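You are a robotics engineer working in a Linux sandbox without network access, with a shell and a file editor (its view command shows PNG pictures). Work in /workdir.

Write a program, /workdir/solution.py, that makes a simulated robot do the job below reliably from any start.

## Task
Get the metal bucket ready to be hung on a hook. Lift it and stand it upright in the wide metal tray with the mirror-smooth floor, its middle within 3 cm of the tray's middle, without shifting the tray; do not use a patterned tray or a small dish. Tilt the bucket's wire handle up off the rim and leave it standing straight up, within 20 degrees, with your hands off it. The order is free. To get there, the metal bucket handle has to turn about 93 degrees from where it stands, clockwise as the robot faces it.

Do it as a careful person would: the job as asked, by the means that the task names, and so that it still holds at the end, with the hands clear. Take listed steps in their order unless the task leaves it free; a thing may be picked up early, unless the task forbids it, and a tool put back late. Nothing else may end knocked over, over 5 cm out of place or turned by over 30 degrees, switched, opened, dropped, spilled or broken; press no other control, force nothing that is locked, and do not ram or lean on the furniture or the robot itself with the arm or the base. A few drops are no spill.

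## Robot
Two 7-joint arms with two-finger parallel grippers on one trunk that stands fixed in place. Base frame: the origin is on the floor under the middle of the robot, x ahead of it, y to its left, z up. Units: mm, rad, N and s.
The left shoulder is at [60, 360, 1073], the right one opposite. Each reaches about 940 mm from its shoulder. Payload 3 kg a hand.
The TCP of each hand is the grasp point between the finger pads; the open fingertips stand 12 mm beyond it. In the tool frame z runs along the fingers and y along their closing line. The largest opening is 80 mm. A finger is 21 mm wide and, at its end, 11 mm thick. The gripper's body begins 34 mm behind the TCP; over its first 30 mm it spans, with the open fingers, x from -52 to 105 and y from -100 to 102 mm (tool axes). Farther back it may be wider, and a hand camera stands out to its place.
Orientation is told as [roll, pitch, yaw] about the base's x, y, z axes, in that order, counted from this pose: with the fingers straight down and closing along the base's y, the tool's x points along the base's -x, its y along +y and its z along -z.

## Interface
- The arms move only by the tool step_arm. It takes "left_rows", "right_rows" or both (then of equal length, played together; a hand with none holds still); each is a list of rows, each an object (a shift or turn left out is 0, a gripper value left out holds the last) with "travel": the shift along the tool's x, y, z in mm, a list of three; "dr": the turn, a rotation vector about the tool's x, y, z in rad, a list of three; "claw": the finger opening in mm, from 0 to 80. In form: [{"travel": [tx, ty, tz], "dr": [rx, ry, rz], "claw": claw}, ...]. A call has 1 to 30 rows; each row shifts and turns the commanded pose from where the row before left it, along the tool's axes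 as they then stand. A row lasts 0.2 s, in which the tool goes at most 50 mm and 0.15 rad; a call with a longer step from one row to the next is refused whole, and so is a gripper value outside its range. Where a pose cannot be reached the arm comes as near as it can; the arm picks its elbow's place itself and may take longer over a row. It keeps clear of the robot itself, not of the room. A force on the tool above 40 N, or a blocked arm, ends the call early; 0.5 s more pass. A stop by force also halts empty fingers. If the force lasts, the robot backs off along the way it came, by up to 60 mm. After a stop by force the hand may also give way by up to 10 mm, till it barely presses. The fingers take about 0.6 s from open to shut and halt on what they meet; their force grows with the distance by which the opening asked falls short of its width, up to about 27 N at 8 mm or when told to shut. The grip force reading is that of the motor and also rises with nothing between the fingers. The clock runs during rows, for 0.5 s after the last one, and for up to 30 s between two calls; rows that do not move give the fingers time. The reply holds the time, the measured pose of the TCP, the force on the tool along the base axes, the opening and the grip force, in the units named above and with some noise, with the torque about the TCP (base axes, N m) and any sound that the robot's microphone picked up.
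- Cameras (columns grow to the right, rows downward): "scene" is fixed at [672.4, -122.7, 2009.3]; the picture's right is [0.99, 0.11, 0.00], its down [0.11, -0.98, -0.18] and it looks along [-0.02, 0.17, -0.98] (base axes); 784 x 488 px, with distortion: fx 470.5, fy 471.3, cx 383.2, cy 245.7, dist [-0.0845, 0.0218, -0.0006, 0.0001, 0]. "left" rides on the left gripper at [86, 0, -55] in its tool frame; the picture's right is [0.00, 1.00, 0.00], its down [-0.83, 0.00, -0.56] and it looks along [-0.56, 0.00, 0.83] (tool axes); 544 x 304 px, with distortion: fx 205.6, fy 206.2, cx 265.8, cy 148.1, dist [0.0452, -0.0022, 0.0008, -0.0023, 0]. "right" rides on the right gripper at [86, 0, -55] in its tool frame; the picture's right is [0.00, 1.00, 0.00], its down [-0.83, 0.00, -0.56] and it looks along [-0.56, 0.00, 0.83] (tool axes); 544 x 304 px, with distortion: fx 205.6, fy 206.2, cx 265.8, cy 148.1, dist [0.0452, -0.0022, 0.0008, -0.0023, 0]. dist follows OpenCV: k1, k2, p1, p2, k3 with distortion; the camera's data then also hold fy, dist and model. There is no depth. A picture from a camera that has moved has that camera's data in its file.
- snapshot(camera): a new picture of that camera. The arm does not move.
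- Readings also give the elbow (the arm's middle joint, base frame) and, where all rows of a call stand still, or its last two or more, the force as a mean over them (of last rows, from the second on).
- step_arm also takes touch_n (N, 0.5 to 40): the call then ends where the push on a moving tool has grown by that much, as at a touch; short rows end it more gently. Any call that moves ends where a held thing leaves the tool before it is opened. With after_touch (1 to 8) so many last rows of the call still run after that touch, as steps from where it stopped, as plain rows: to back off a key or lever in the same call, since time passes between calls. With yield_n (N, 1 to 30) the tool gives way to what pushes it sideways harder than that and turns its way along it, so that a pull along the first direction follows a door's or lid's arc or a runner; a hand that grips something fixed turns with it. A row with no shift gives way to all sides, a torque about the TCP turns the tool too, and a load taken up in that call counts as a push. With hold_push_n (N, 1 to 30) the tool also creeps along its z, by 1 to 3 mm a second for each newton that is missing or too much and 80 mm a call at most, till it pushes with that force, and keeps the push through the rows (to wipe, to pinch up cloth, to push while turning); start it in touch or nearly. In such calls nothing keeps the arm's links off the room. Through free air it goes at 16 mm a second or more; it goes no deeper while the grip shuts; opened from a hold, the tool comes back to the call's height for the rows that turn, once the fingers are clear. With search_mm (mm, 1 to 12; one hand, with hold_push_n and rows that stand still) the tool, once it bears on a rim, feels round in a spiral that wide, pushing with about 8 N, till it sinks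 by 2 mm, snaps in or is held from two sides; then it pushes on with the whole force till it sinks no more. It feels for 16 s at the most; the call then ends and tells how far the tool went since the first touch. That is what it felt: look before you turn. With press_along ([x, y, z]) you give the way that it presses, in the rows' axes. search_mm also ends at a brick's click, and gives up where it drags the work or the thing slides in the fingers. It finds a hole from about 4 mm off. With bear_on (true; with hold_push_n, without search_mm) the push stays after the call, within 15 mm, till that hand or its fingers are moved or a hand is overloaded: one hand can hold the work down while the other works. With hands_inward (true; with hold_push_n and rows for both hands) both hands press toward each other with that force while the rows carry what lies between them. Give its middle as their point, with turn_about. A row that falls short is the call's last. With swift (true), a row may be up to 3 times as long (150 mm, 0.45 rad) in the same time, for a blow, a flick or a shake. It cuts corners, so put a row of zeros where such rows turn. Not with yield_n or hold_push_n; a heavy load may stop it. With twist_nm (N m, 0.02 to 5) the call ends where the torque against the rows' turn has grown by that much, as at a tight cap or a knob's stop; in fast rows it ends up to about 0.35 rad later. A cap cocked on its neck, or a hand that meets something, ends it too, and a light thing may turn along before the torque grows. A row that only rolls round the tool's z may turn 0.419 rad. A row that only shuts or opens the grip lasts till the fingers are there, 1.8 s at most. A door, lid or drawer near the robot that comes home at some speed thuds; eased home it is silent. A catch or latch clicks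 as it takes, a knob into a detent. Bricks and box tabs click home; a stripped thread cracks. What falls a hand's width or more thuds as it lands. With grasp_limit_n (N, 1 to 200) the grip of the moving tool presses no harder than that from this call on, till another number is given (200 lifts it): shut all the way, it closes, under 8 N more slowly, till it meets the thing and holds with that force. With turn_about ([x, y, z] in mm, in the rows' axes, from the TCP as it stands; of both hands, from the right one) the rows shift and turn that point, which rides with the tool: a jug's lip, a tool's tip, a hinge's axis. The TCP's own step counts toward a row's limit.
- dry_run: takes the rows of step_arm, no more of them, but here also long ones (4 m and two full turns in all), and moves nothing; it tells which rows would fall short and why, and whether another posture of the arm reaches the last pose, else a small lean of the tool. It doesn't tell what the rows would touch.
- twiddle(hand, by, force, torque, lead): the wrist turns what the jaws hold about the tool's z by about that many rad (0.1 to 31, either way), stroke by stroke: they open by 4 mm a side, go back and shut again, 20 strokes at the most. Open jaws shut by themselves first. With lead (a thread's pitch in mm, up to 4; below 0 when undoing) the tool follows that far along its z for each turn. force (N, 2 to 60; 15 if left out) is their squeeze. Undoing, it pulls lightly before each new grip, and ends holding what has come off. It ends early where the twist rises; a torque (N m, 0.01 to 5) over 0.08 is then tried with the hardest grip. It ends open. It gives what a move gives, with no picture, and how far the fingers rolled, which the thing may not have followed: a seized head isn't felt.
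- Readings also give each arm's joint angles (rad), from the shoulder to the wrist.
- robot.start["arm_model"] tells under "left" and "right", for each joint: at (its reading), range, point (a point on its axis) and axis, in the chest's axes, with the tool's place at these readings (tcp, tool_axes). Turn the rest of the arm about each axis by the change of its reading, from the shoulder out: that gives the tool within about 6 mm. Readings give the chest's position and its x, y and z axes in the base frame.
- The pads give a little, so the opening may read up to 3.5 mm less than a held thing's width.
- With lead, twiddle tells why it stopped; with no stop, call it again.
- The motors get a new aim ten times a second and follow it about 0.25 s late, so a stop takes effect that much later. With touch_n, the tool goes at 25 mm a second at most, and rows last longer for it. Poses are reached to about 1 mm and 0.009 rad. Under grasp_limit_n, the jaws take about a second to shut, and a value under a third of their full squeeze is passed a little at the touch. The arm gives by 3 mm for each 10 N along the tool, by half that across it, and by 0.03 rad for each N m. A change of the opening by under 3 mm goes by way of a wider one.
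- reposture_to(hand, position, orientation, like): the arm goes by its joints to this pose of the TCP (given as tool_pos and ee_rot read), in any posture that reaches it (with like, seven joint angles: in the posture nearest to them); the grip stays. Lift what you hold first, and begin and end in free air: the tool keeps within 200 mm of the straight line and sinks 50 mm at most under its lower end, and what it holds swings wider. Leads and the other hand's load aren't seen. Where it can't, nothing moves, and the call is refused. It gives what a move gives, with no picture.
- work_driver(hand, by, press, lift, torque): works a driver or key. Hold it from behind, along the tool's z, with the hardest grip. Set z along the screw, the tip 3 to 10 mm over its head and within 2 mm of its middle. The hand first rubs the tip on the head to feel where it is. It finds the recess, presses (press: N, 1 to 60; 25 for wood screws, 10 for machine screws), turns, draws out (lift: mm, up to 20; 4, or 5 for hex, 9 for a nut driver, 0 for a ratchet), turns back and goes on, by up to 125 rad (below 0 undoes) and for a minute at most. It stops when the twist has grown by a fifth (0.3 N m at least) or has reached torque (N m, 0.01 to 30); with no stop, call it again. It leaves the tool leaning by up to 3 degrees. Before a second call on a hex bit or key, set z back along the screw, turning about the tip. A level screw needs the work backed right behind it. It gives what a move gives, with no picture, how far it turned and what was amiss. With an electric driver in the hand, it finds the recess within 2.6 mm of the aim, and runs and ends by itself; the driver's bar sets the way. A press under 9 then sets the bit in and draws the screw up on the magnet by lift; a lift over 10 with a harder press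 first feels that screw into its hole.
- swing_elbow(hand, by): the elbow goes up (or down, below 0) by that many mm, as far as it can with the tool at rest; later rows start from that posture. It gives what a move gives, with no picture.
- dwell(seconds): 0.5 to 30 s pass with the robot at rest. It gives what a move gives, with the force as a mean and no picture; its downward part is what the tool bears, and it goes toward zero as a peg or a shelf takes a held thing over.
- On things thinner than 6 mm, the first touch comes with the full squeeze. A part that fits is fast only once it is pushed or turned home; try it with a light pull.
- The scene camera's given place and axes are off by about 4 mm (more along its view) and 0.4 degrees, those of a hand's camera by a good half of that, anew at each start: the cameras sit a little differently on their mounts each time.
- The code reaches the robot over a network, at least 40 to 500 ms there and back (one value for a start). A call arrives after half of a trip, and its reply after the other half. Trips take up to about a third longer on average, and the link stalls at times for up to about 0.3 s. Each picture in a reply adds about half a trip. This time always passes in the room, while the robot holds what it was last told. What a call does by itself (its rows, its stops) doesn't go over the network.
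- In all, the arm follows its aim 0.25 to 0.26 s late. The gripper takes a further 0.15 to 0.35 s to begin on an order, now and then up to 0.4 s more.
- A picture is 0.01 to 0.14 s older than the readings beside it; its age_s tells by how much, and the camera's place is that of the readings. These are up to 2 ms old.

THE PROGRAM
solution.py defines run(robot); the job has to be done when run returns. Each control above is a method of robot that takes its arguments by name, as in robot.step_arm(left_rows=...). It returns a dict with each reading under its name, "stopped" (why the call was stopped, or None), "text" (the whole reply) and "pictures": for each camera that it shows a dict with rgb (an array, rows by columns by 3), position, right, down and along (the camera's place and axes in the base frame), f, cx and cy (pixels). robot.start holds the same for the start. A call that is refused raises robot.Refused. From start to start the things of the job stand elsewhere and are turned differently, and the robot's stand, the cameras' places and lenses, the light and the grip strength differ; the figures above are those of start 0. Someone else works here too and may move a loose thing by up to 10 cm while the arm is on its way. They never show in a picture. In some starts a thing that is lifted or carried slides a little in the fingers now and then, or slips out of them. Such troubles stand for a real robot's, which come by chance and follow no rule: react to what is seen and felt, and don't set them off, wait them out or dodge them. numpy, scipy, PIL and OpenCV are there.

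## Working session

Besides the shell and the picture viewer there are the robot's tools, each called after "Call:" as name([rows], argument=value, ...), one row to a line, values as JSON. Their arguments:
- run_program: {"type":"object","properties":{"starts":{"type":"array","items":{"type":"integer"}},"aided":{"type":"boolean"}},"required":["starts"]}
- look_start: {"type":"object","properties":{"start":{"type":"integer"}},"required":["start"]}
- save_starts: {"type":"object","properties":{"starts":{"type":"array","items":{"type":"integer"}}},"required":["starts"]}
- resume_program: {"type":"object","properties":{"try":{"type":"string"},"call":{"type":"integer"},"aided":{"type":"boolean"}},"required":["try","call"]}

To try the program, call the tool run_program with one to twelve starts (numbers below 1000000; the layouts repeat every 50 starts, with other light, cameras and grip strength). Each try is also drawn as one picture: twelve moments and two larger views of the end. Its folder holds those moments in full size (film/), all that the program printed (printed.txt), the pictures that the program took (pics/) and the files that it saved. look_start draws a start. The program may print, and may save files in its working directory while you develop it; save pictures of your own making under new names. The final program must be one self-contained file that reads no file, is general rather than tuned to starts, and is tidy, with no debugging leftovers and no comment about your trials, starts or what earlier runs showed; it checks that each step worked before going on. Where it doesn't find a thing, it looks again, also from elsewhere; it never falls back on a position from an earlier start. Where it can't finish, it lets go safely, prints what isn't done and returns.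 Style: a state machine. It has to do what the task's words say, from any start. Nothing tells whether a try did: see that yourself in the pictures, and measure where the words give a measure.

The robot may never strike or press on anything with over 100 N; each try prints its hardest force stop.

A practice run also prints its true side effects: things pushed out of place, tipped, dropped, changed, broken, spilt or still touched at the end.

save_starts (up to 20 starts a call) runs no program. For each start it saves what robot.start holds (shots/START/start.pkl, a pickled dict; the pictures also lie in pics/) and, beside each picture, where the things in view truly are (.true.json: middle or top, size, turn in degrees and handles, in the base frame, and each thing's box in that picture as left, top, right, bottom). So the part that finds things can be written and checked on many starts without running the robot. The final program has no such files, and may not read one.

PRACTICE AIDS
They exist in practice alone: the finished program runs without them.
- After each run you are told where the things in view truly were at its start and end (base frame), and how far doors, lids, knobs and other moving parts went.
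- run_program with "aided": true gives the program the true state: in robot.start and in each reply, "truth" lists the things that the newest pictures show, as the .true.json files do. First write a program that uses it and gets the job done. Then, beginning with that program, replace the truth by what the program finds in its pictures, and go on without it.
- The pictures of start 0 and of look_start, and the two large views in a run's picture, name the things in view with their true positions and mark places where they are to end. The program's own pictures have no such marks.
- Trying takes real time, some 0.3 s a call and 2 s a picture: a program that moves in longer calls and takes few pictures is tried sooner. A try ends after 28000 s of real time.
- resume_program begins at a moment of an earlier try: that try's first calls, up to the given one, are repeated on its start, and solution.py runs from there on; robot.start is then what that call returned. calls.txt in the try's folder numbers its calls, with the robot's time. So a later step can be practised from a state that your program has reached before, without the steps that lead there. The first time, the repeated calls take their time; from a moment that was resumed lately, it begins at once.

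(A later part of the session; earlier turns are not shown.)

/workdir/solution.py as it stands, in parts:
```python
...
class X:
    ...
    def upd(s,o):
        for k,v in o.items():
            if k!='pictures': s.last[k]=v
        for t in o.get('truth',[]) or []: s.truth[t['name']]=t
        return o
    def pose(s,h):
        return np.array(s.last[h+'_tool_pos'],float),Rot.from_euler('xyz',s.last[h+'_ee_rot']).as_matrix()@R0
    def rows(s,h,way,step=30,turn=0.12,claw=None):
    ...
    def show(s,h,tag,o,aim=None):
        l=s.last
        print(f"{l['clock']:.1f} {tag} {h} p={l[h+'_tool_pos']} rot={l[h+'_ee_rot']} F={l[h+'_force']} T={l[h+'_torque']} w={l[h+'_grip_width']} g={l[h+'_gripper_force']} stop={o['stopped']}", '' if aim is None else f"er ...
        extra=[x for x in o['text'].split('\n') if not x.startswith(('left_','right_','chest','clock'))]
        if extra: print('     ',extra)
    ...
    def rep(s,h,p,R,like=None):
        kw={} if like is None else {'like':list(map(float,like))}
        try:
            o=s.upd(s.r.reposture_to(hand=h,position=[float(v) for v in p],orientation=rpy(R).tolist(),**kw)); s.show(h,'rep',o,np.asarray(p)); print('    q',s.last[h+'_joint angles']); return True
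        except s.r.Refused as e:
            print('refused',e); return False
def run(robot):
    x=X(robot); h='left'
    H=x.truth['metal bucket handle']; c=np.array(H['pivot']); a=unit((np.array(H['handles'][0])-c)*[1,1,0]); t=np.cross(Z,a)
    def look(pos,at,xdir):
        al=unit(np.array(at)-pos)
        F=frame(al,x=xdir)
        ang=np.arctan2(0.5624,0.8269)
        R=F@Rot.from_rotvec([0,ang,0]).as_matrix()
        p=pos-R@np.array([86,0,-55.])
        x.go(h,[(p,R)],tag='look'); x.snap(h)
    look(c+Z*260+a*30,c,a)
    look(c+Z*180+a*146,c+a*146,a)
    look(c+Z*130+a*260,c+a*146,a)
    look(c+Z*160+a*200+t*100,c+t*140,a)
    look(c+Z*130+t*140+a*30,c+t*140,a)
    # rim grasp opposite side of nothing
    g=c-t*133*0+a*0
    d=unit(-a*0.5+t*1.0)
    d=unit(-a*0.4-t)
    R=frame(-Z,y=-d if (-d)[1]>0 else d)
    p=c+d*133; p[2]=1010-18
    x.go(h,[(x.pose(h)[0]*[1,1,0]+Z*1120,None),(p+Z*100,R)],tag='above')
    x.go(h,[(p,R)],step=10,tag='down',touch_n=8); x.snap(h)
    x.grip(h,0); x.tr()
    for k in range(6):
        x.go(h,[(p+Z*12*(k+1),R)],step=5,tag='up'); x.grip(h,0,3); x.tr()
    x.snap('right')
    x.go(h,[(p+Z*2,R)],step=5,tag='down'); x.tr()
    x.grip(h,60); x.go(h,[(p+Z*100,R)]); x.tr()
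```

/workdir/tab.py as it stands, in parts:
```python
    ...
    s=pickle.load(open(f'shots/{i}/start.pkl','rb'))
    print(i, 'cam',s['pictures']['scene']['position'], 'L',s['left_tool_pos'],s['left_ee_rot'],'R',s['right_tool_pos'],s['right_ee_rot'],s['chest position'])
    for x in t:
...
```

View /workdir/v/a.png

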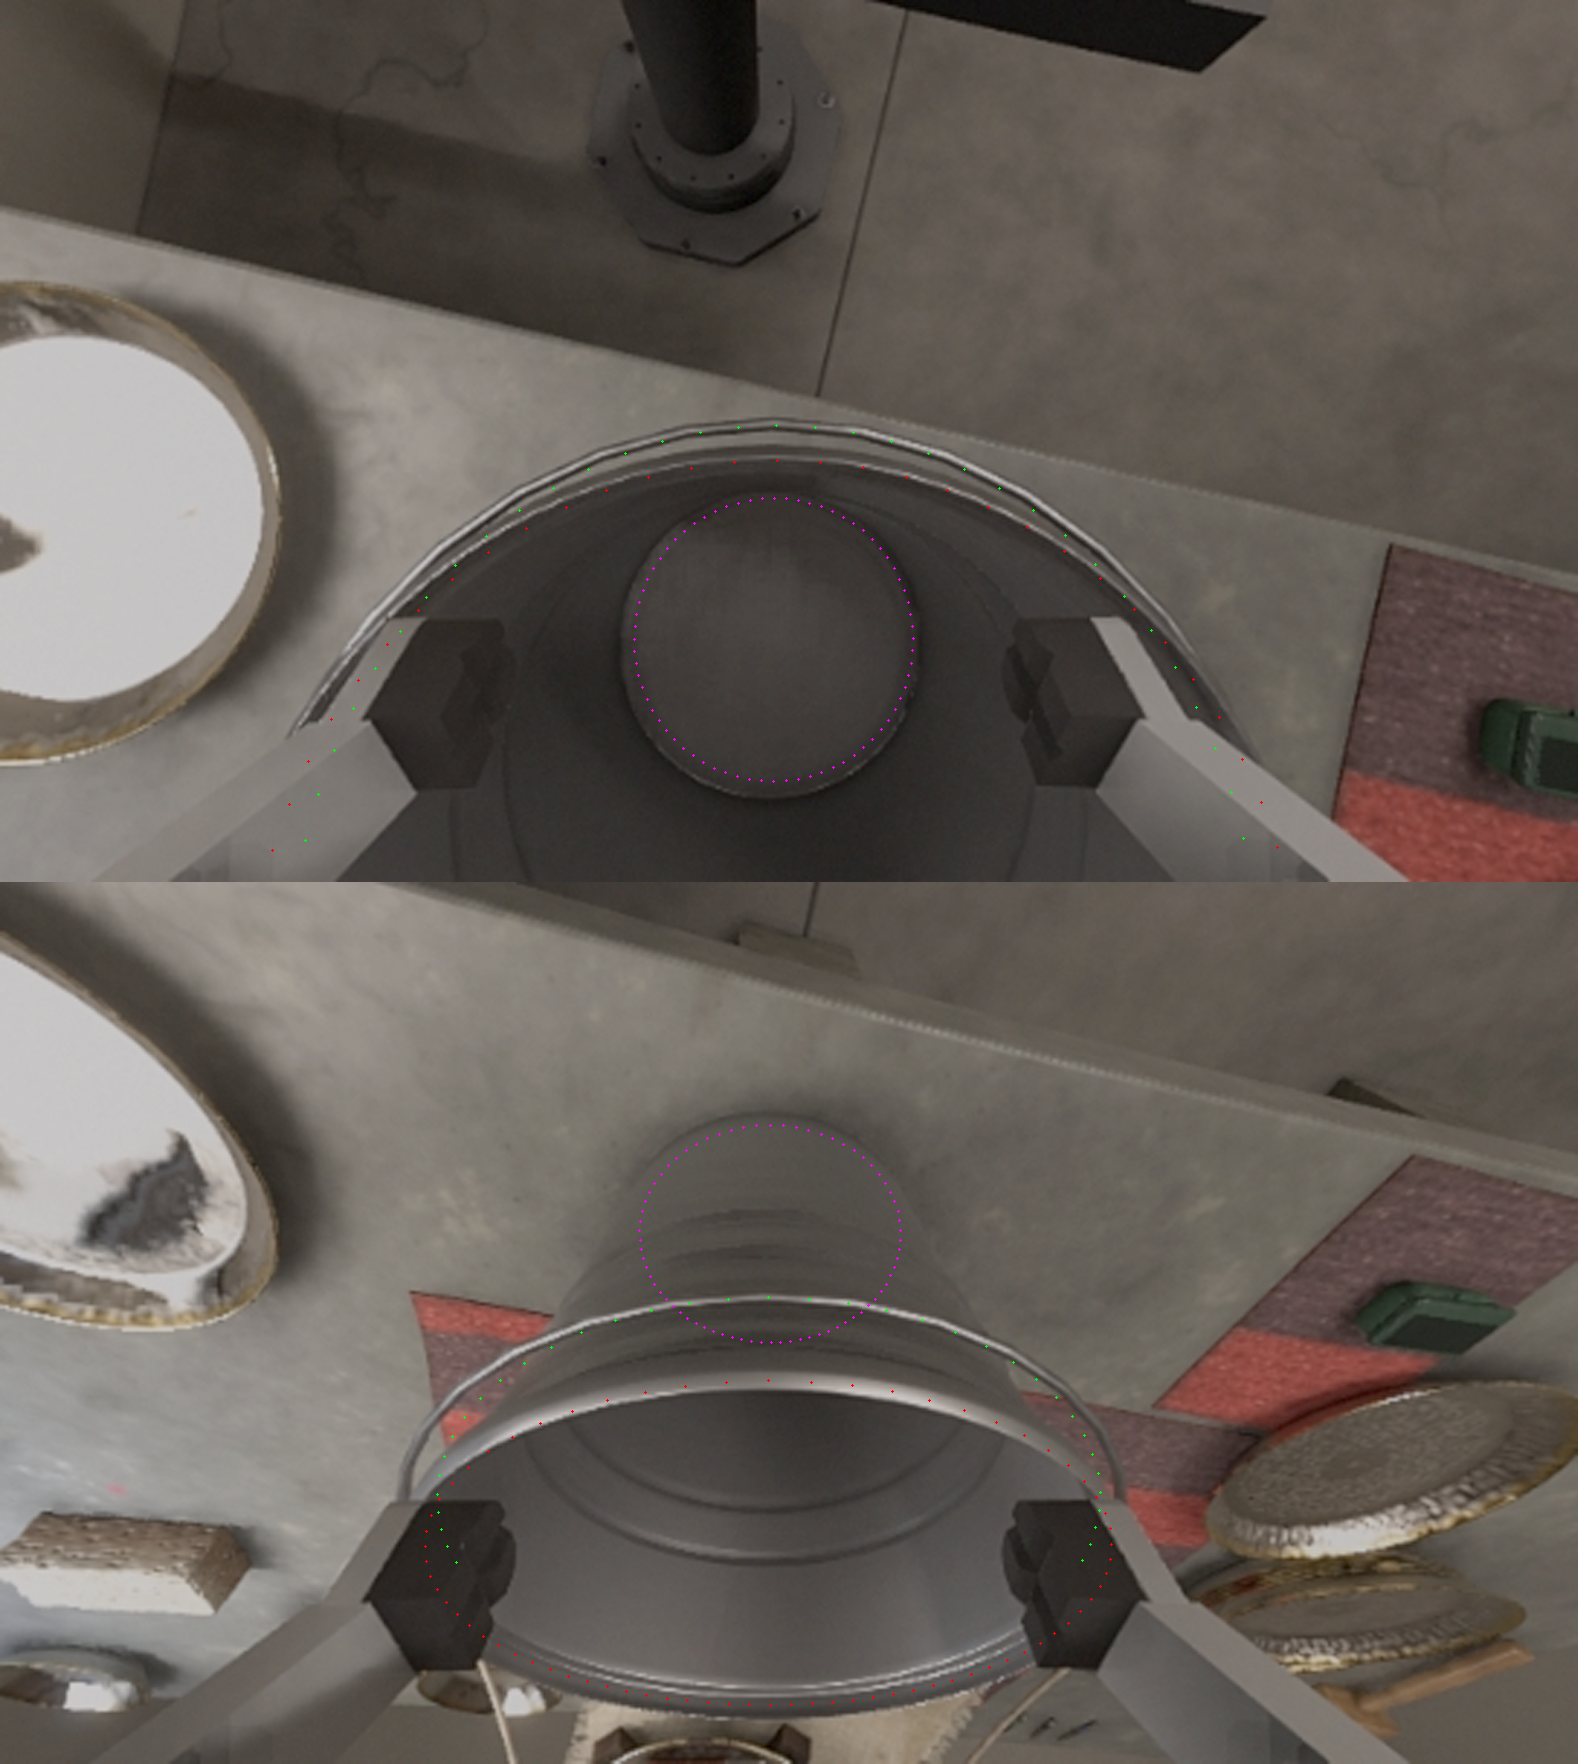

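View /workdir/v/b.png

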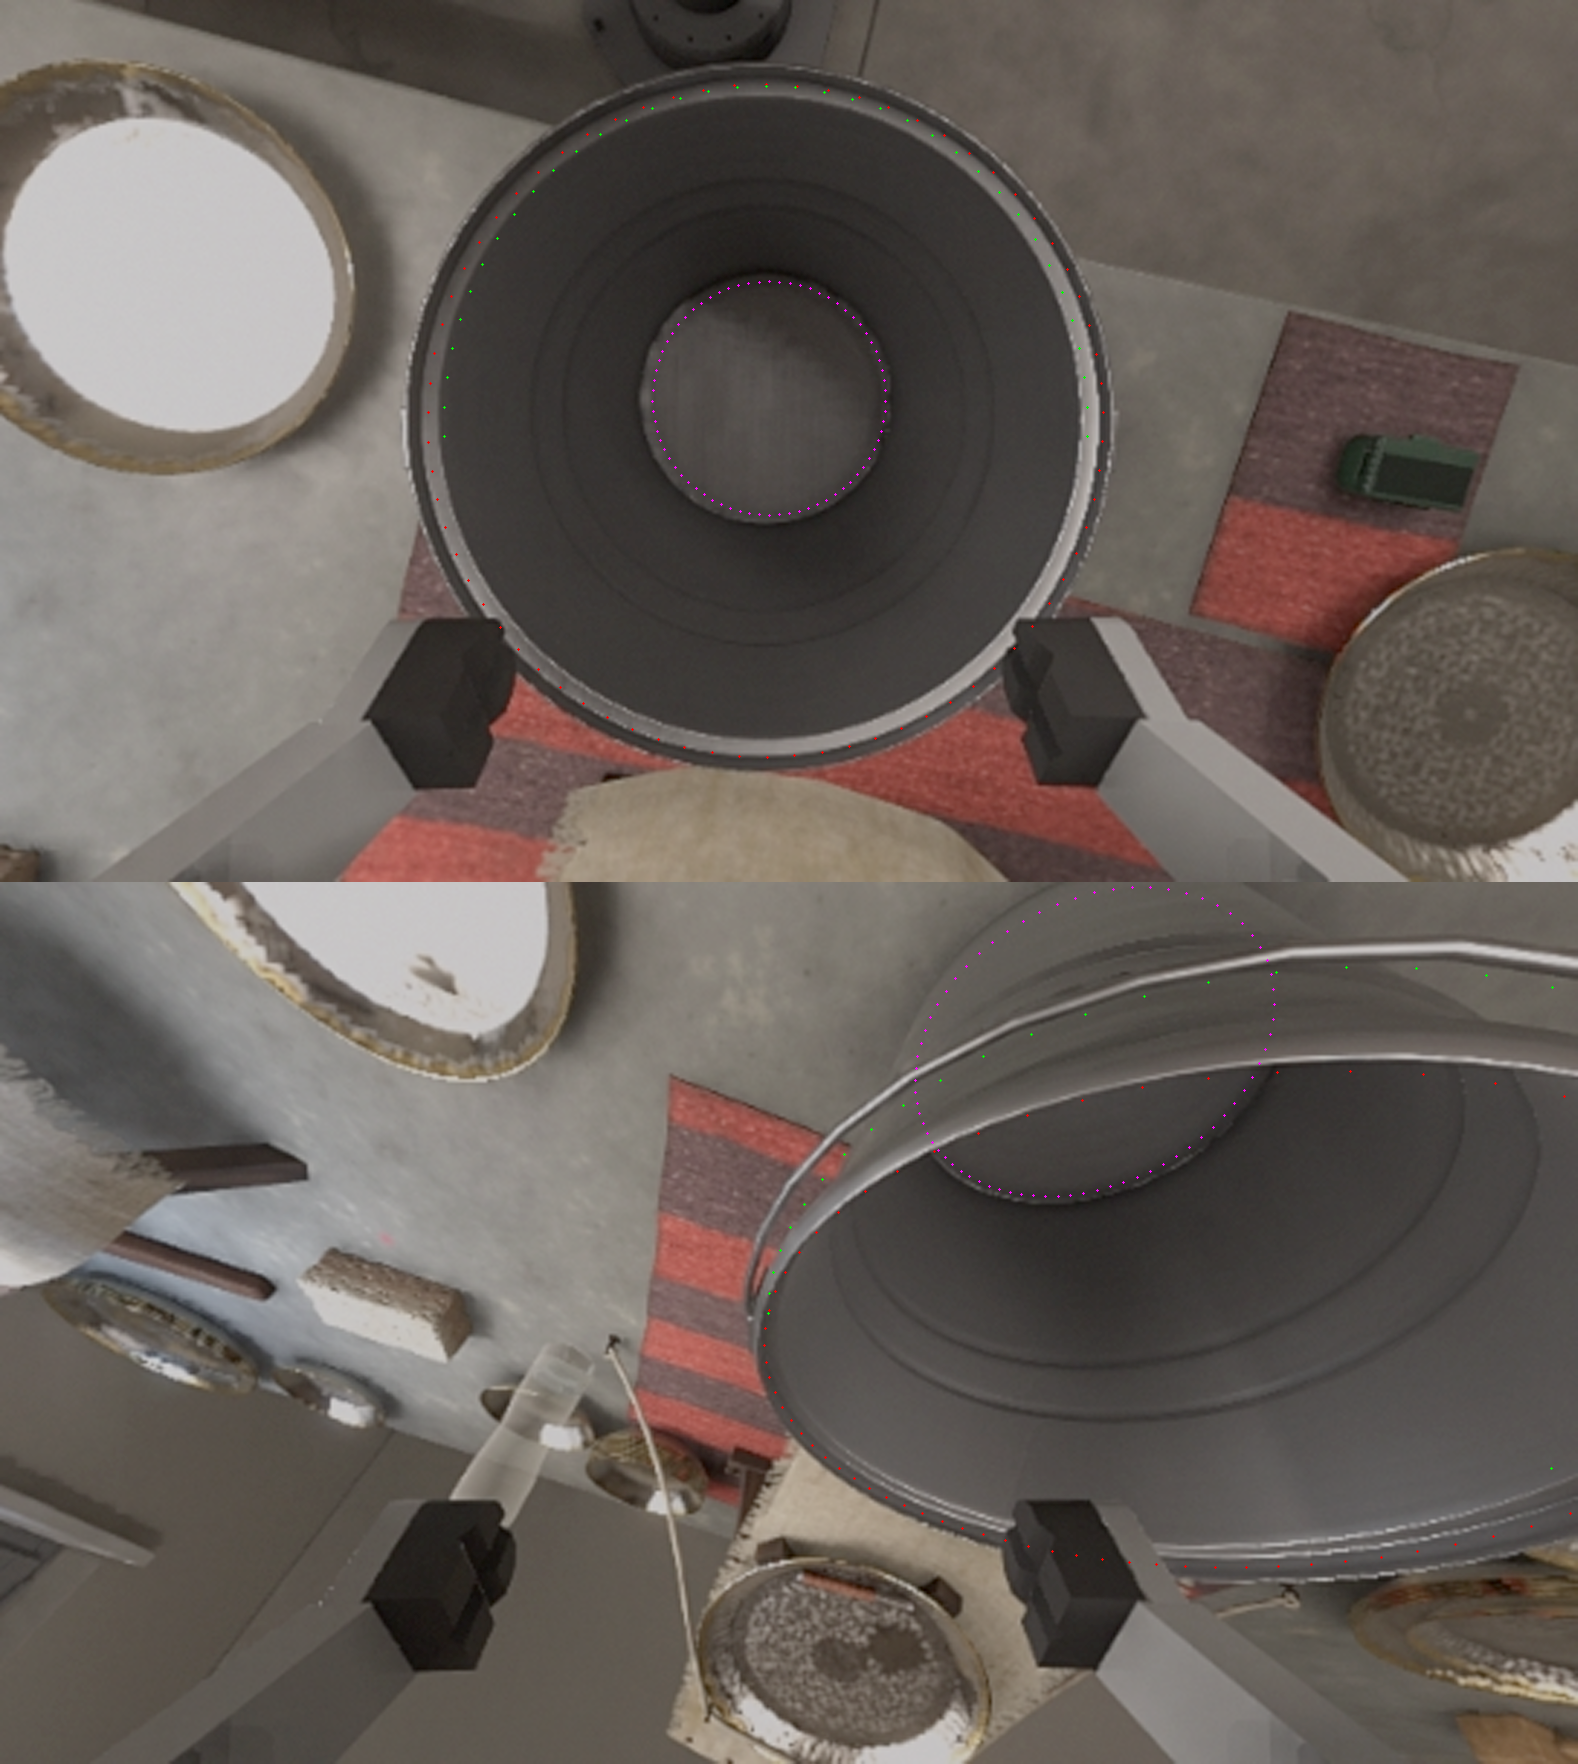

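```bash
cd /workdir; cat > xlib.py <<'E'
import numpy as np, cv2, pickle
from scipy.spatial.transform import Rotation as Rot
np.set_printoptions(precision=2,suppress=True,linewidth=200)
R0=np.diag([-1.,1.,-1.])
def unit(v):
    v=np.asarray(v,float); return v/np.linalg.norm(v)
def frame(z,x=None,y=None):
    z=unit(z)
    if x is not None:
        x=np.asarray(x,float); x=unit(x-z*(x@z)); y=np.cross(z,x)
    else:
        y=np.asarray(y,float); y=unit(y-z*(y@z)); x=np.cross(y,z)
    return np.stack([x,y,z],1)
def rpy(R): return Rot.from_matrix(R@R0.T).as_euler('xyz')
def pol(a): return np.array([np.cos(a),np.sin(a),0.])
def rv(w): return cv2.Rodrigues(np.asarray(w,float))[0]
Z=np.array([0,0,1.])
class Kin:
    def __init__(s,start,h):
        m=start['arm_model'][h]; s.at=np.array(m['at']); s.lim=np.array(m['range']); s.o=np.array(start['chest position'])
        s.pt=np.array(m['point'])+s.o; s.ax=np.array([unit(a) for a in m['axis']]); s.tcp=np.array(m['tcp'])+s.o; s.R=np.array(m['tool_axes']).T
    def fk(s,q):
        R=np.eye(3); t=np.zeros(3); P=np.zeros((7,3)); A=np.zeros((7,3))
        for i in range(7):
            P[i]=R@s.pt[i]+t; A[i]=R@s.ax[i]
            Q=rv(A[i]*(q[i]-s.at[i])); R=Q@R; t=Q@(t-P[i])+P[i]
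        return R@s.tcp+t,R@s.R,P,A
    def ik(s,p,R,q,it=60,margin=0.05):
        q=np.array(q,float); mid=s.lim.mean(1); half=(s.lim[:,1]-s.lim[:,0])/2
        for k in range(it):
            a,Q,P,A=s.fk(q)
            e=np.r_[(p-a)/300,Rot.from_matrix(R@Q.T).as_rotvec()]
            J=np.vstack([np.cross(A,a-P).T/300,A.T])
            Ji=J.T@np.linalg.inv(J@J.T+1e-3*np.eye(6))
            u=(q-mid)/half; g=-0.3*u**5*(k<it-10)
            d=Ji@e+(np.eye(7)-Ji@J)@g
            if np.abs(e).max()<1e-3 and np.abs(d).max()<3e-3: break
            q=np.clip(q+d*min(1,0.3/np.abs(d).max()),s.lim[:,0]+margin,s.lim[:,1]-margin)
        return q,np.abs(e).max()<4e-3,min((q-s.lim[:,0]).min(),(s.lim[:,1]-q).min())
class X:
    def __init__(s,robot):
        s.r=robot; s.last=dict(robot.start); s.truth={}; s.upd(robot.start)
        s.aim={h:s.pose(h) for h in('left','right')}
    def upd(s,o):
        for k,v in o.items():
            if k!='pictures': s.last[k]=v
        for t in o.get('truth',[]) or []: s.truth[t['name']]=t
        return o
    def pose(s,h):
        return np.array(s.last[h+'_tool_pos'],float),Rot.from_euler('xyz',s.last[h+'_ee_rot']).as_matrix()@R0
    def rows(s,h,way,step=30,turn=0.12,claw=None):
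        p,R=s.aim[h]; rows=[]
        for q,Q in way:
            q=np.asarray(q,float); Q=R if Q is None else Q
            w=Rot.from_matrix(R.T@Q).as_rotvec()
            n=int(max(1,np.ceil(np.linalg.norm(q-p)/step),np.ceil(np.linalg.norm(w)/turn)))
            d=(q-p)/n
            for i in range(n):
                rows.append({'travel':(R.T@d).tolist(),'dr':(w/n).tolist()}); R=R@Rot.from_rotvec(w/n).as_matrix()
            p=q
        if claw is not None: rows[0]['claw']=claw
        return rows,(p,R)
    def go(s,h,way,step=30,turn=0.12,claw=None,tag='',**kw):
        rows,end=s.rows(h,way,step,turn,claw); s.aim[h]=end
        for i in range(0,len(rows),30):
            o=s.upd(s.r.step_arm(**{h+'_rows':rows[i:i+30]},**kw))
            if o['stopped'] or 'out of reach' in o['text']:
                s.aim[h]=s.pose(h); break
        s.show(h,tag,o,way[-1][0]); return o
    def show(s,h,tag,o,aim=None):
        l=s.last
        print(f"{l['clock']:.1f} {tag} {h[0]} p={l[h+'_tool_pos']} F={l[h+'_force']} T={l[h+'_torque']} w={l[h+'_grip_width']}", '' if aim is None else f"err={np.array(l[h+'_tool_pos'])-aim}")
        extra=[x for x in o['text'].split('\n') if not x.startswith(('left_','right_','chest','clock','truth')) and 'joints allow' not in x]
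        if extra: print('     ',extra)
    def grip(s,h,w,n=5,**kw):
        o=s.upd(s.r.step_arm(**{h+'_rows':[{'claw':w}]+[{}]*n},**kw)); s.show(h,'grip',o); return o
    def snap(s,c):
        o=s.upd(s.r.snapshot(camera=c)); return o['pictures'][c]
    def tr(s,c='scene'):
        s.snap(c); b=s.truth['metal bucket']; h=s.truth['metal bucket handle']
        print('   TRUE',b['centre'],'yaw',b['yaw'],'tilt',b['tilt'],b['foot_top_z'],'pivot',h['pivot'],'apex',h['handles'][0],'now',h['now'])
    def rep(s,h,p,R,like=None):
        kw={} if like is None else {'like':list(map(float,like))}
        try:
            o=s.upd(s.r.reposture_to(hand=h,position=[float(v) for v in p],orientation=rpy(R).tolist(),**kw)); s.show(h,'rep',o,np.asarray(p)); print('    q',s.last[h+'_joint angles']); s.aim[h]=(np.array(p,float),R); return True
        except s.r.Refused as e:
            print('refused',e); return False
    def handle(s):
        H=s.truth['metal bucket handle']; c=np.array(H['pivot']); a=unit((np.array(H['handles'][0])-c)*[1,1,0]); return c,a,np.cross(Z,a)
E
cat > e2.py <<'E'
def run(robot):
    x=X(robot); h='left'
    c,a,t=x.handle()
    for depth,lean in((20,0.12),(26,0.0)):
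        c,a,t=x.handle()
        d=unit(-a*0.35-t)
        R=frame(-Z-d*lean,y=d)
        p=c+d*(135-depth*.12); p[2]=1010-depth
        x.go(h,[(p+Z*80,R)],tag='above',claw=50)
        x.go(h,[(p,R)],step=10,tag='down',touch_n=8); x.snap(h)
        x.grip(h,0); x.tr(h)
        for k in range(5):
            x.go(h,[(p+Z*12*(k+1),R)],step=5,tag='up'); x.grip(h,0,3); x.tr(h)
        x.snap('right')
        x.go(h,[(p+Z*2,R)],step=5,tag='down'); x.tr(h)
        x.grip(h,50); x.go(h,[(p+Z*80,R)]); x.tr()
    o=robot.dry_run(left_rows=[{'travel':[-300,0,0]},{'travel':[300,0,0]},{'travel':[0,0,-100]}]); print(o)
    o=robot.dry_run(left_rows=[{'travel':[30,0,0]}]); print(o)
E
cat xlib.py e2.py > solution.py
```

```text
(no output)
```

Call:
run_program(starts=[1], aided=true)

```text
start 1: the program ran to its end; ended at 75 s after 54 calls; force stops 0; side effects: none; picture: runs/004_start1/film.png
truly, at the start (base frame, mm): metal bucket middle [655.0, 258.0, 880.0], turned -77.0 degrees; plain metal tray middle [670.0, -200.0, 765.0], turned -90.0 degrees; metal bucket handle middle [565.0, 237.0, 985.0], turned to 93.0 degrees (shut 93.0, open -93.0)
truly, at the end (base frame, mm): metal bucket middle [651.0, 263.0, 880.0], turned -81.0 degrees; plain metal tray middle [670.0, -200.0, 765.0], turned -90.0 degrees; metal bucket handle middle [560.0, 248.0, 985.0], turned to 93.0 degrees (shut 93.0, open -93.0); crescent punch middle [1081.0, 297.0, 967.0], turned 104.0 degrees
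truly, parts that move: metal bucket handle turns from 93 (shut) to -93 (open) degrees: 93 at the start, 93 to 93 on the way, 93 at the end; green case lid turns from 0 (shut) to 115 (open) degrees: -0 at the start, -0 to -0 on the way, -0 at the end
[-0.02, -0.03, -0.02] w=10.0 
   TRUE [661.0, 295.0, 905.0] yaw -79.0 tilt 17 [725.0, 1085.0] pivot [651.0, 264.0, 1010.0] apex [509.0, 245.0, 983.0] now 93.0
68.0 down l p=[670.8, 389.4, 991.2] F=[0.9, 3.9, 3.8] T=[-0.7, 0.22, 0.06] w=12.5 err=[-0.04  0.87  5.2 ]
   TRUE [650.0, 260.0, 882.0] yaw -81.0 tilt 1 [748.0, 1016.0] pivot [649.0, 258.0, 992.0] apex [505.0, 234.0, 983.0] now 93.0
71.8 grip l p=[670.6, 388.7, 992.2] F=[0.4, 1.1, -0.3] T=[-0.03, 0.02, 0.03] w=50.4 
73.2  l p=[670.9, 390.7, 1062.6] F=[0.0, 0.8, -1.1] T=[-0.02, -0.01, 0.03] w=50.4 err=[ 0.06  2.17 -1.4 ]
   TRUE [651.0, 263.0, 880.0] yaw -81.0 tilt 0 [750.0, 1010.0] pivot [651.0, 263.0, 990.0] apex [507.0, 239.0, 982.0] now 93.0
{'stopped': None, 'text': 'left hand would fall short: row 1, 2 (row 1: the arm is stretched; short by 129.0 mm and 0.0 rad; another posture of the arm reaches the last pose)', 'left hand would fall short': 'row 1, 2 (row 1: the arm is stretched; short by 129.0 mm and 0.0 rad; another posture of the arm reaches the last pose)', 'truth': [{'name': 'metal bucket', 'centre': [651.0, 263.0, 880.0], 'size': [280.0, 276.0, 260.0], 'yaw': -81.0, 'tilt': 0, 'foot_top_z': [750.0, 1010.0]}, {'name': 'plain metal tray', 'centre': [670.0, -200.0, 765.0], 'size': [291.0, 291.0, 30.0], 'yaw': -90.0, 'tilt': 0, 'foot_top_z': [750.0, 780.0]}, {'name': 'metal bucket handle', 'centre': [560.0, 248.0, 985.0], 'handles': [[507.0, 239.0, 982.0]], 'moves': 'turns', 'axis': [0.16, -0.99, 0.0], 'pivot': [651.0, 263.0, 990.0], 'now': 93.0, 'shut_open':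 [93.0, -93.0]}, {'name': 'crescent punch', 'centre': [1081.0, 297.0, 967.0], 'size': [112.0, 11.0, 11.0], 'yaw': 104.0, 'tilt': 81, 'foot_top_z': [960.0, 973.0]}], 'pictures': {}}
{'stopped': None, 'text': 'every row is in reach', 'every row is in reach': '', 'truth': [{'name': 'metal bucket', 'centre': [651.0, 263.0, 880.0], 'size': [280.0, 276.0, 260.0], 'yaw': -81.0, 'tilt': 0, 'foot_top_z': [750.0, 1010.0]}, {'name': 'plain metal tray', 'centre': [670.0, -200.0, 765.0], 'size': [291.0, 291.0, 30.0], 'yaw': -90.0, 'tilt': 0, 'foot_top_z': [750.0, 780.0]}, {'name': 'metal bucket handle', 'centre': [560.0, 248.0, 985.0], 'handles': [[507.0, 239.0, 982.0]], 'moves': 'turns', 'axis': [0.16, -0.99, 0.0], 'pivot': [651.0, 263.0, 990.0], 'now': 93.0, 'shut_open': [93.0, -93.0]}, {'name': 'crescent punch', 'centre': [1081.0, 297.0, 967.0], 'size': [112.0, 11.0, 11.0], 'yaw': 104.0, 'tilt': 81, 'foot_top_z': [960.0, 973.0]}], 'pictures': {}}
```

```bash
cd /workdir; cut -c1-200 runs/004_start1/printed.txt | head -70; ls runs/004_start1/pics | grep right
```

```text
3.1 above l p=[668.7, 390.3, 1069.4] F=[0.5, 0.2, 1.1] T=[0.01, -0.01, 0.0] w=50.1 err=[-0.64  0.48 -0.6 ]
7.2 down l p=[669.0, 390.1, 989.9] F=[1.0, -0.2, -0.3] T=[0.02, -0.01, -0.01] w=50.1 err=[-0.34  0.28 -0.1 ]
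10.3 grip l p=[669.4, 390.5, 990.1] F=[2.4, 0.7, 0.0] T=[-0.22, 0.04, 0.29] w=10.7 
   TRUE [655.0, 258.0, 880.0] yaw -77.0 tilt 0 [750.0, 1010.0] pivot [655.0, 258.0, 990.0] apex [513.0, 225.0, 982.0] now 93.0
12.2 up l p=[669.3, 392.0, 1002.9] F=[0.6, 2.5, -2.1] T=[-0.03, 0.01, 0.0] w=16.9 err=[-0.04  2.18  0.9 ]
13.8 grip l p=[669.4, 391.8, 1003.1] F=[0.9, 2.9, -0.5] T=[-0.05, 0.03, 0.15] w=10.7 
   TRUE [654.0, 261.0, 882.0] yaw -78.0 tilt 1 [748.0, 1017.0] pivot [653.0, 259.0, 992.0] apex [510.0, 229.0, 983.0] now 93.0
15.8 up l p=[669.1, 389.8, 1012.9] F=[-0.1, -1.2, -5.4] T=[-0.04, -0.06, 0.01] w=10.6 err=[-0.24 -0.02 -1.1 ]
17.5 grip l p=[669.1, 389.4, 1014.0] F=[-0.3, -0.8, -5.7] T=[0.02, 0.02, 0.0] w=10.1 
   TRUE [654.0, 265.0, 887.0] yaw -79.0 tilt 4 [744.0, 1031.0] pivot [651.0, 257.0, 997.0] apex [508.0, 230.0, 984.0] now 93.0
19.3 up l p=[669.9, 390.1, 1026.6] F=[-0.8, -1.9, -5.3] T=[-0.06, 0.01, -0.07] w=9.9 err=[0.56 0.28 0.6 ]
21.1 grip l p=[669.8, 390.2, 1026.6] F=[-0.1, -0.2, -4.4] T=[0.01, 0.0, -0.05] w=9.9 
   TRUE [657.0, 273.0, 892.0] yaw -79.0 tilt 7 [739.0, 1046.0] pivot [652.0, 259.0, 1001.0] apex [510.0, 233.0, 985.0] now 93.0
23.0 up l p=[669.1, 390.2, 1038.6] F=[-0.4, -0.9, -5.8] T=[-0.05, 0.01, -0.09] w=9.8 err=[-0.24  0.38  0.6 ]
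24.6 grip l p=[669.2, 390.3, 1038.6] F=[-0.9, -1.7, -6.1] T=[-0.01, 0.01, -0.04] w=9.8 
   TRUE [658.0, 281.0, 897.0] yaw -78.0 tilt 11 [734.0, 1061.0] pivot [652.0, 261.0, 1005.0] apex [510.0, 235.0, 985.0] now 93.0
26.6 up l p=[669.7, 390.6, 1050.3] F=[0.5, -0.7, -4.4] T=[-0.07, 0.03, -0.06] w=9.4 err=[0.36 0.78 0.3 ]
28.2 grip l p=[669.7, 390.6, 1050.3] F=[-0.6, 0.3, -4.1] T=[-0.05, 0.03, -0.02] w=9.4 
   TRUE [661.0, 291.0, 902.0] yaw -78.0 tilt 15 [729.0, 1075.0] pivot [654.0, 264.0, 1008.0] apex [512.0, 239.0, 984.0] now 93.0
32.4 down l p=[669.9, 391.3, 998.5] F=[-0.4, 1.7, 5.4] T=[-0.18, 0.11, 0.02] w=10.6 err=[0.56 1.48 6.5 ]
   TRUE [652.0, 258.0, 880.0] yaw -79.0 tilt 0 [750.0, 1010.0] pivot [652.0, 258.0, 990.0] apex [509.0, 230.0, 982.0] now 93.0
35.8 grip l p=[670.2, 391.3, 998.5] F=[-0.4, 0.3, 0.0] T=[0.02, 0.02, 0.01] w=50.0 
37.3  l p=[668.7, 389.4, 1070.0] F=[-1.1, 0.3, -0.8] T=[-0.03, -0.01, 0.02] w=50.0 err=[-0.64 -0.42  0.  ]
   TRUE [652.0, 258.0, 880.0] yaw -79.0 tilt 0 [750.0, 1010.0] pivot [652.0, 258.0, 990.0] apex [509.0, 230.0, 982.0] now 93.0
39.1 above l p=[670.1, 388.5, 1064.8] F=[1.3, 0.5, -1.2] T=[-0.03, 0.02, 0.02] w=50.0 err=[-0.74 -0.03  0.8 ]
43.1 down l p=[670.6, 389.0, 984.4] F=[-0.4, 0.7, 0.6] T=[0.0, 0.03, -0.03] w=50.0 err=[-0.24  0.47  0.4 ]
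46.2 grip l p=[671.0, 389.2, 985.3] F=[2.0, 1.5, 1.0] T=[-0.65, 0.06, 0.32] w=13.2 
   TRUE [652.0, 258.0, 880.0] yaw -79.0 tilt 0 [750.0, 1010.0] pivot [652.0, 258.0, 990.0] apex [509.0, 230.0, 982.0] now 93.0
48.1 up l p=[670.6, 389.0, 995.3] F=[0.7, -2.6, -2.8] T=[-0.64, 0.05, 0.05] w=11.9 err=[-0.24  0.47 -0.7 ]
49.7 grip l p=[670.7, 389.0, 995.3] F=[-0.4, -2.8, -3.9] T=[-0.64, 0.04, 0.1] w=11.9 
   TRUE [651.0, 262.0, 884.0] yaw -80.0 tilt 3 [746.0, 1023.0] pivot [649.0, 258.0, 994.0] apex [506.0, 233.0, 983.0] now 93.0
51.6 up l p=[670.5, 388.9, 1008.8] F=[-0.1, -1.1, -4.7] T=[-0.5, 0.04, -0.03] w=10.9 err=[-0.34  0.37  0.8 ]
53.2 grip l p=[670.6, 388.8, 1009.1] F=[0.2, -0.1, -2.3] T=[-0.47, 0.09, -0.07] w=10.8 
   TRUE [652.0, 269.0, 890.0] yaw -81.0 tilt 6 [741.0, 1039.0] pivot [648.0, 258.0, 1000.0] apex [505.0, 235.0, 985.0] now 93.0
55.1 up l p=[670.6, 388.5, 1019.6] F=[0.4, -1.1, -6.4] T=[0.08, 0.02, -0.03] w=10.5 err=[-0.24 -0.03 -0.4 ]
56.7 grip l p=[670.4, 388.6, 1019.6] F=[-1.5, -1.0, -5.5] T=[0.01, 0.1, -0.07] w=10.4 
   TRUE [654.0, 275.0, 895.0] yaw -80.0 tilt 9 [737.0, 1052.0] pivot [649.0, 259.0, 1003.0] apex [506.0, 237.0, 986.0] now 93.0
58.7 up l p=[670.3, 387.9, 1032.4] F=[-0.9, -0.4, -7.0] T=[0.03, 0.01, -0.04] w=10.2 err=[-0.54 -0.63  0.4 ]
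60.3 grip l p=[670.3, 387.7, 1032.6] F=[0.2, -1.3, -5.8] T=[0.04, 0.01, -0.06] w=10.1 
   TRUE [657.0, 284.0, 900.0] yaw -80.0 tilt 13 [731.0, 1069.0] pivot [650.0, 260.0, 1007.0] apex [507.0, 240.0, 985.0] now 93.0
62.2 up l p=[670.9, 388.2, 1044.6] F=[0.4, -1.0, -4.5] T=[-0.01, -0.02, -0.01] w=10.0 err=[ 0.06 -0.33  0.6 ]
63.8 grip l p=[670.8, 388.2, 1044.7] F=[-0.2, -0.4, -4.3] T=[-0.02, -0.03, -0.02] w=10.0 
   TRUE [661.0, 295.0, 905.0] yaw -79.0 tilt 17 [725.0, 1085.0] pivot [651.0, 264.0, 1010.0] apex [509.0, 245.0, 983.0] now 93.0
68.0 down l p=[670.8, 389.4, 991.2] F=[0.9, 3.9, 3.8] T=[-0.7, 0.22, 0.06] w=12.5 err=[-0.04  0.87  5.2 ]
   TRUE [650.0, 260.0, 882.0] yaw -81.0 tilt 1 [748.0, 1016.0] pivot [649.0, 258.0, 992.0] apex [505.0, 234.0, 983.0] now 93.0
71.8 grip l p=[670.6, 388.7, 992.2] F=[0.4, 1.1, -0.3] T=[-0.03, 0.02, 0.03] w=50.4 
73.2  l p=[670.9, 390.7, 1062.6] F=[0.0, 0.8, -1.1] T=[-0.02, -0.01, 0.03] w=50.4 err=[ 0.06  2.17 -1.4 ]
   TRUE [651.0, 263.0, 880.0] yaw -81.0 tilt 0 [750.0, 1010.0] pivot [651.0, 263.0, 990.0] apex [507.0, 239.0, 982.0] now 93.0
{'stopped': None, 'text': 'left hand would fall short: row 1, 2 (row 1: the arm is stretched; short by 129.0 mm and 0.0 rad; another posture of the arm reaches the last pose)', 'left hand would fall s
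{'stopped': None, 'text': 'every row is in reach', 'every row is in reach': '', 'truth': [{'name': 'metal bucket', 'centre': [651.0, 263.0, 880.0], 'size': [280.0, 276.0, 260.0], 'yaw': -81.0, 'tilt':
000_right.json
000_right.png
025_right.json
025_right.png
056_right.json
056_right.png
```

```bash
cd /workdir; cat > e3.py <<'E'
def run(robot):
    x=X(robot); h='left'
    c,a,t=x.handle()
    R=frame(-Z,y=a if a[1]>0 else -a)
    R=frame(-Z,y=a)
    p=c+a*139; p[2]=986
    x.go(h,[(p+Z*80,R)],tag='above',claw=45)
    print(x.last['left_joint angles'])
    x.go(h,[(p,R)],step=10,tag='down',touch_n=8); x.snap(h)
    x.grip(h,0,n=8,grasp_limit_n=4); x.tr(h)
    for k in range(6):
        x.go(h,[(p+Z*6*(k+1),R)],step=3,tag='up'); x.tr(h)
    x.go(h,[(c+a*142+Z*36,R)],step=3,tag='up'); x.tr(h)
    x.grip(h,0,n=8,grasp_limit_n=10); x.tr(h)
    for th in (25,40,55,70,90):
        x.go(h,[(c+146*(a*np.cos(np.radians(th))+Z*np.sin(np.radians(th)))+Z*3,R)],step=8,tag='arc'); x.tr(h)
    x.grip(h,30,grasp_limit_n=200); x.tr(h)
    x.go(h,[(c+Z*140,R)],step=8,tag='deeper')
    x.grip(h,0); x.tr(h)
    x.go(h,[(c+Z*190,R)],step=8,tag='lift'); x.tr(h); x.grip(h,0); x.snap('right')
    x.go(h,[(c+Z*190-a*0+np.array([0,-100,0]),R)],step=10,tag='carry'); x.tr(h); x.grip(h,0); x.tr(h)
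    x.go(h,[(c+Z*140-a*0+np.array([0,-100,0]),R)],step=5,tag='down'); x.tr(h)
    x.grip(h,30); x.go(h,[(x.aim[h][0]+Z*60,R)]); x.tr()
E
cat xlib.py e3.py > solution.py
```

```text
(no output)
```

Call:
run_program(starts=[1], aided=true)

```text
start 1: the program ran to its end; ended at 70 s after 49 calls; force stops 0; side effects: none; picture: runs/005_start1/film.png
truly, at the start (base frame, mm): metal bucket middle [655.0, 258.0, 880.0], turned -77.0 degrees; plain metal tray middle [670.0, -200.0, 765.0], turned -90.0 degrees; metal bucket handle middle [565.0, 237.0, 985.0], turned to 93.0 degrees (shut 93.0, open -93.0)
truly, at the end (base frame, mm): metal bucket middle [659.0, 258.0, 880.0], turned -77.0 degrees; plain metal tray middle [670.0, -200.0, 765.0], turned -90.0 degrees; metal bucket handle middle [569.0, 237.0, 985.0], turned to 93.0 degrees (shut 93.0, open -93.0)
truly, parts that move: metal bucket handle turns from 93 (shut) to -93 (open) degrees: 93 at the start, 83 to 93 on the way, 93 at the end
1.1, 0.0, -0.7] T=[-0.01, 0.0, 0.0] w=0.0 err=[ 0.57 -0.54 -0.2 ]
   TRUE [659.0, 258.0, 880.0] yaw -77.0 tilt 0 [750.0, 1010.0] pivot [659.0, 258.0, 990.0] apex [517.0, 224.0, 982.0] now 93.0
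40.6 arc l p=[607.0, 247.1, 1130.8] F=[-0.1, -0.1, 0.9] T=[0.03, -0.03, 0.01] w=0.0 err=[0.64 0.4  0.6 ]
   TRUE [659.0, 258.0, 880.0] yaw -77.0 tilt 0 [750.0, 1010.0] pivot [659.0, 258.0, 990.0] apex [517.0, 224.0, 982.0] now 93.0
43.5 arc l p=[655.6, 258.7, 1139.4] F=[0.4, 1.0, 0.1] T=[-0.03, -0.01, 0.01] w=0.0 err=[0.6 0.7 0.4]
   TRUE [659.0, 258.0, 880.0] yaw -77.0 tilt 0 [750.0, 1010.0] pivot [659.0, 258.0, 990.0] apex [517.0, 224.0, 982.0] now 93.0
46.4 grip l p=[655.5, 258.7, 1139.5] F=[0.6, -0.1, 0.7] T=[0.0, -0.04, 0.01] w=29.9 
   TRUE [659.0, 258.0, 880.0] yaw -77.0 tilt 0 [750.0, 1010.0] pivot [659.0, 258.0, 990.0] apex [517.0, 224.0, 982.0] now 93.0
48.1 deeper l p=[655.6, 257.5, 1131.0] F=[0.1, 0.3, 0.5] T=[0.0, 0.01, 0.02] w=29.9 err=[ 0.6 -0.5  1. ]
50.9 grip l p=[655.7, 257.7, 1130.5] F=[-0.3, 0.6, -0.4] T=[-0.01, 0.02, 0.0] w=0.0 
   TRUE [659.0, 258.0, 880.0] yaw -77.0 tilt 0 [750.0, 1010.0] pivot [659.0, 258.0, 990.0] apex [517.0, 224.0, 982.0] now 93.0
53.6 lift l p=[655.3, 257.3, 1180.2] F=[0.1, -0.9, 0.2] T=[0.0, -0.01, 0.04] w=0.0 err=[ 0.3 -0.7  0.2]
   TRUE [659.0, 258.0, 880.0] yaw -77.0 tilt 0 [750.0, 1010.0] pivot [659.0, 258.0, 990.0] apex [517.0, 224.0, 982.0] now 93.0
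56.1 grip l p=[655.4, 257.5, 1180.1] F=[-0.4, -0.7, -0.6] T=[-0.01, -0.02, 0.01] w=0.0 
59.6 carry l p=[655.2, 158.2, 1178.7] F=[-0.2, -0.1, 0.9] T=[-0.02, -0.03, -0.03] w=0.0 err=[ 0.2  0.2 -1.3]
   TRUE [659.0, 258.0, 880.0] yaw -77.0 tilt 0 [750.0, 1010.0] pivot [659.0, 258.0, 990.0] apex [517.0, 224.0, 982.0] now 93.0
62.1 grip l p=[655.2, 158.6, 1178.9] F=[-0.2, 0.1, -0.6] T=[-0.01, -0.01, -0.01] w=0.0 
   TRUE [659.0, 258.0, 880.0] yaw -77.0 tilt 0 [750.0, 1010.0] pivot [659.0, 258.0, 990.0] apex [517.0, 224.0, 982.0] now 93.0
65.4 down l p=[653.7, 158.6, 1130.7] F=[0.7, 0.1, -0.4] T=[0.03, 0.01, 0.01] w=0.0 err=[-1.3  0.6  0.7]
   TRUE [659.0, 258.0, 880.0] yaw -77.0 tilt 0 [750.0, 1010.0] pivot [659.0, 258.0, 990.0] apex [517.0, 224.0, 982.0] now 93.0
68.3 grip l p=[653.6, 158.7, 1130.9] F=[-0.1, 0.2, -0.2] T=[0.0, -0.01, -0.02] w=30.0 
69.5  l p=[653.6, 157.2, 1190.5] F=[0.0, -0.8, 0.6] T=[-0.01, 0.05, -0.04] w=30.0 err=[-1.4 -0.8  0.5]
   TRUE [659.0, 258.0, 880.0] yaw -77.0 tilt 0 [750.0, 1010.0] pivot [659.0, 258.0, 990.0] apex [517.0, 224.0, 982.0] now 93.0
```

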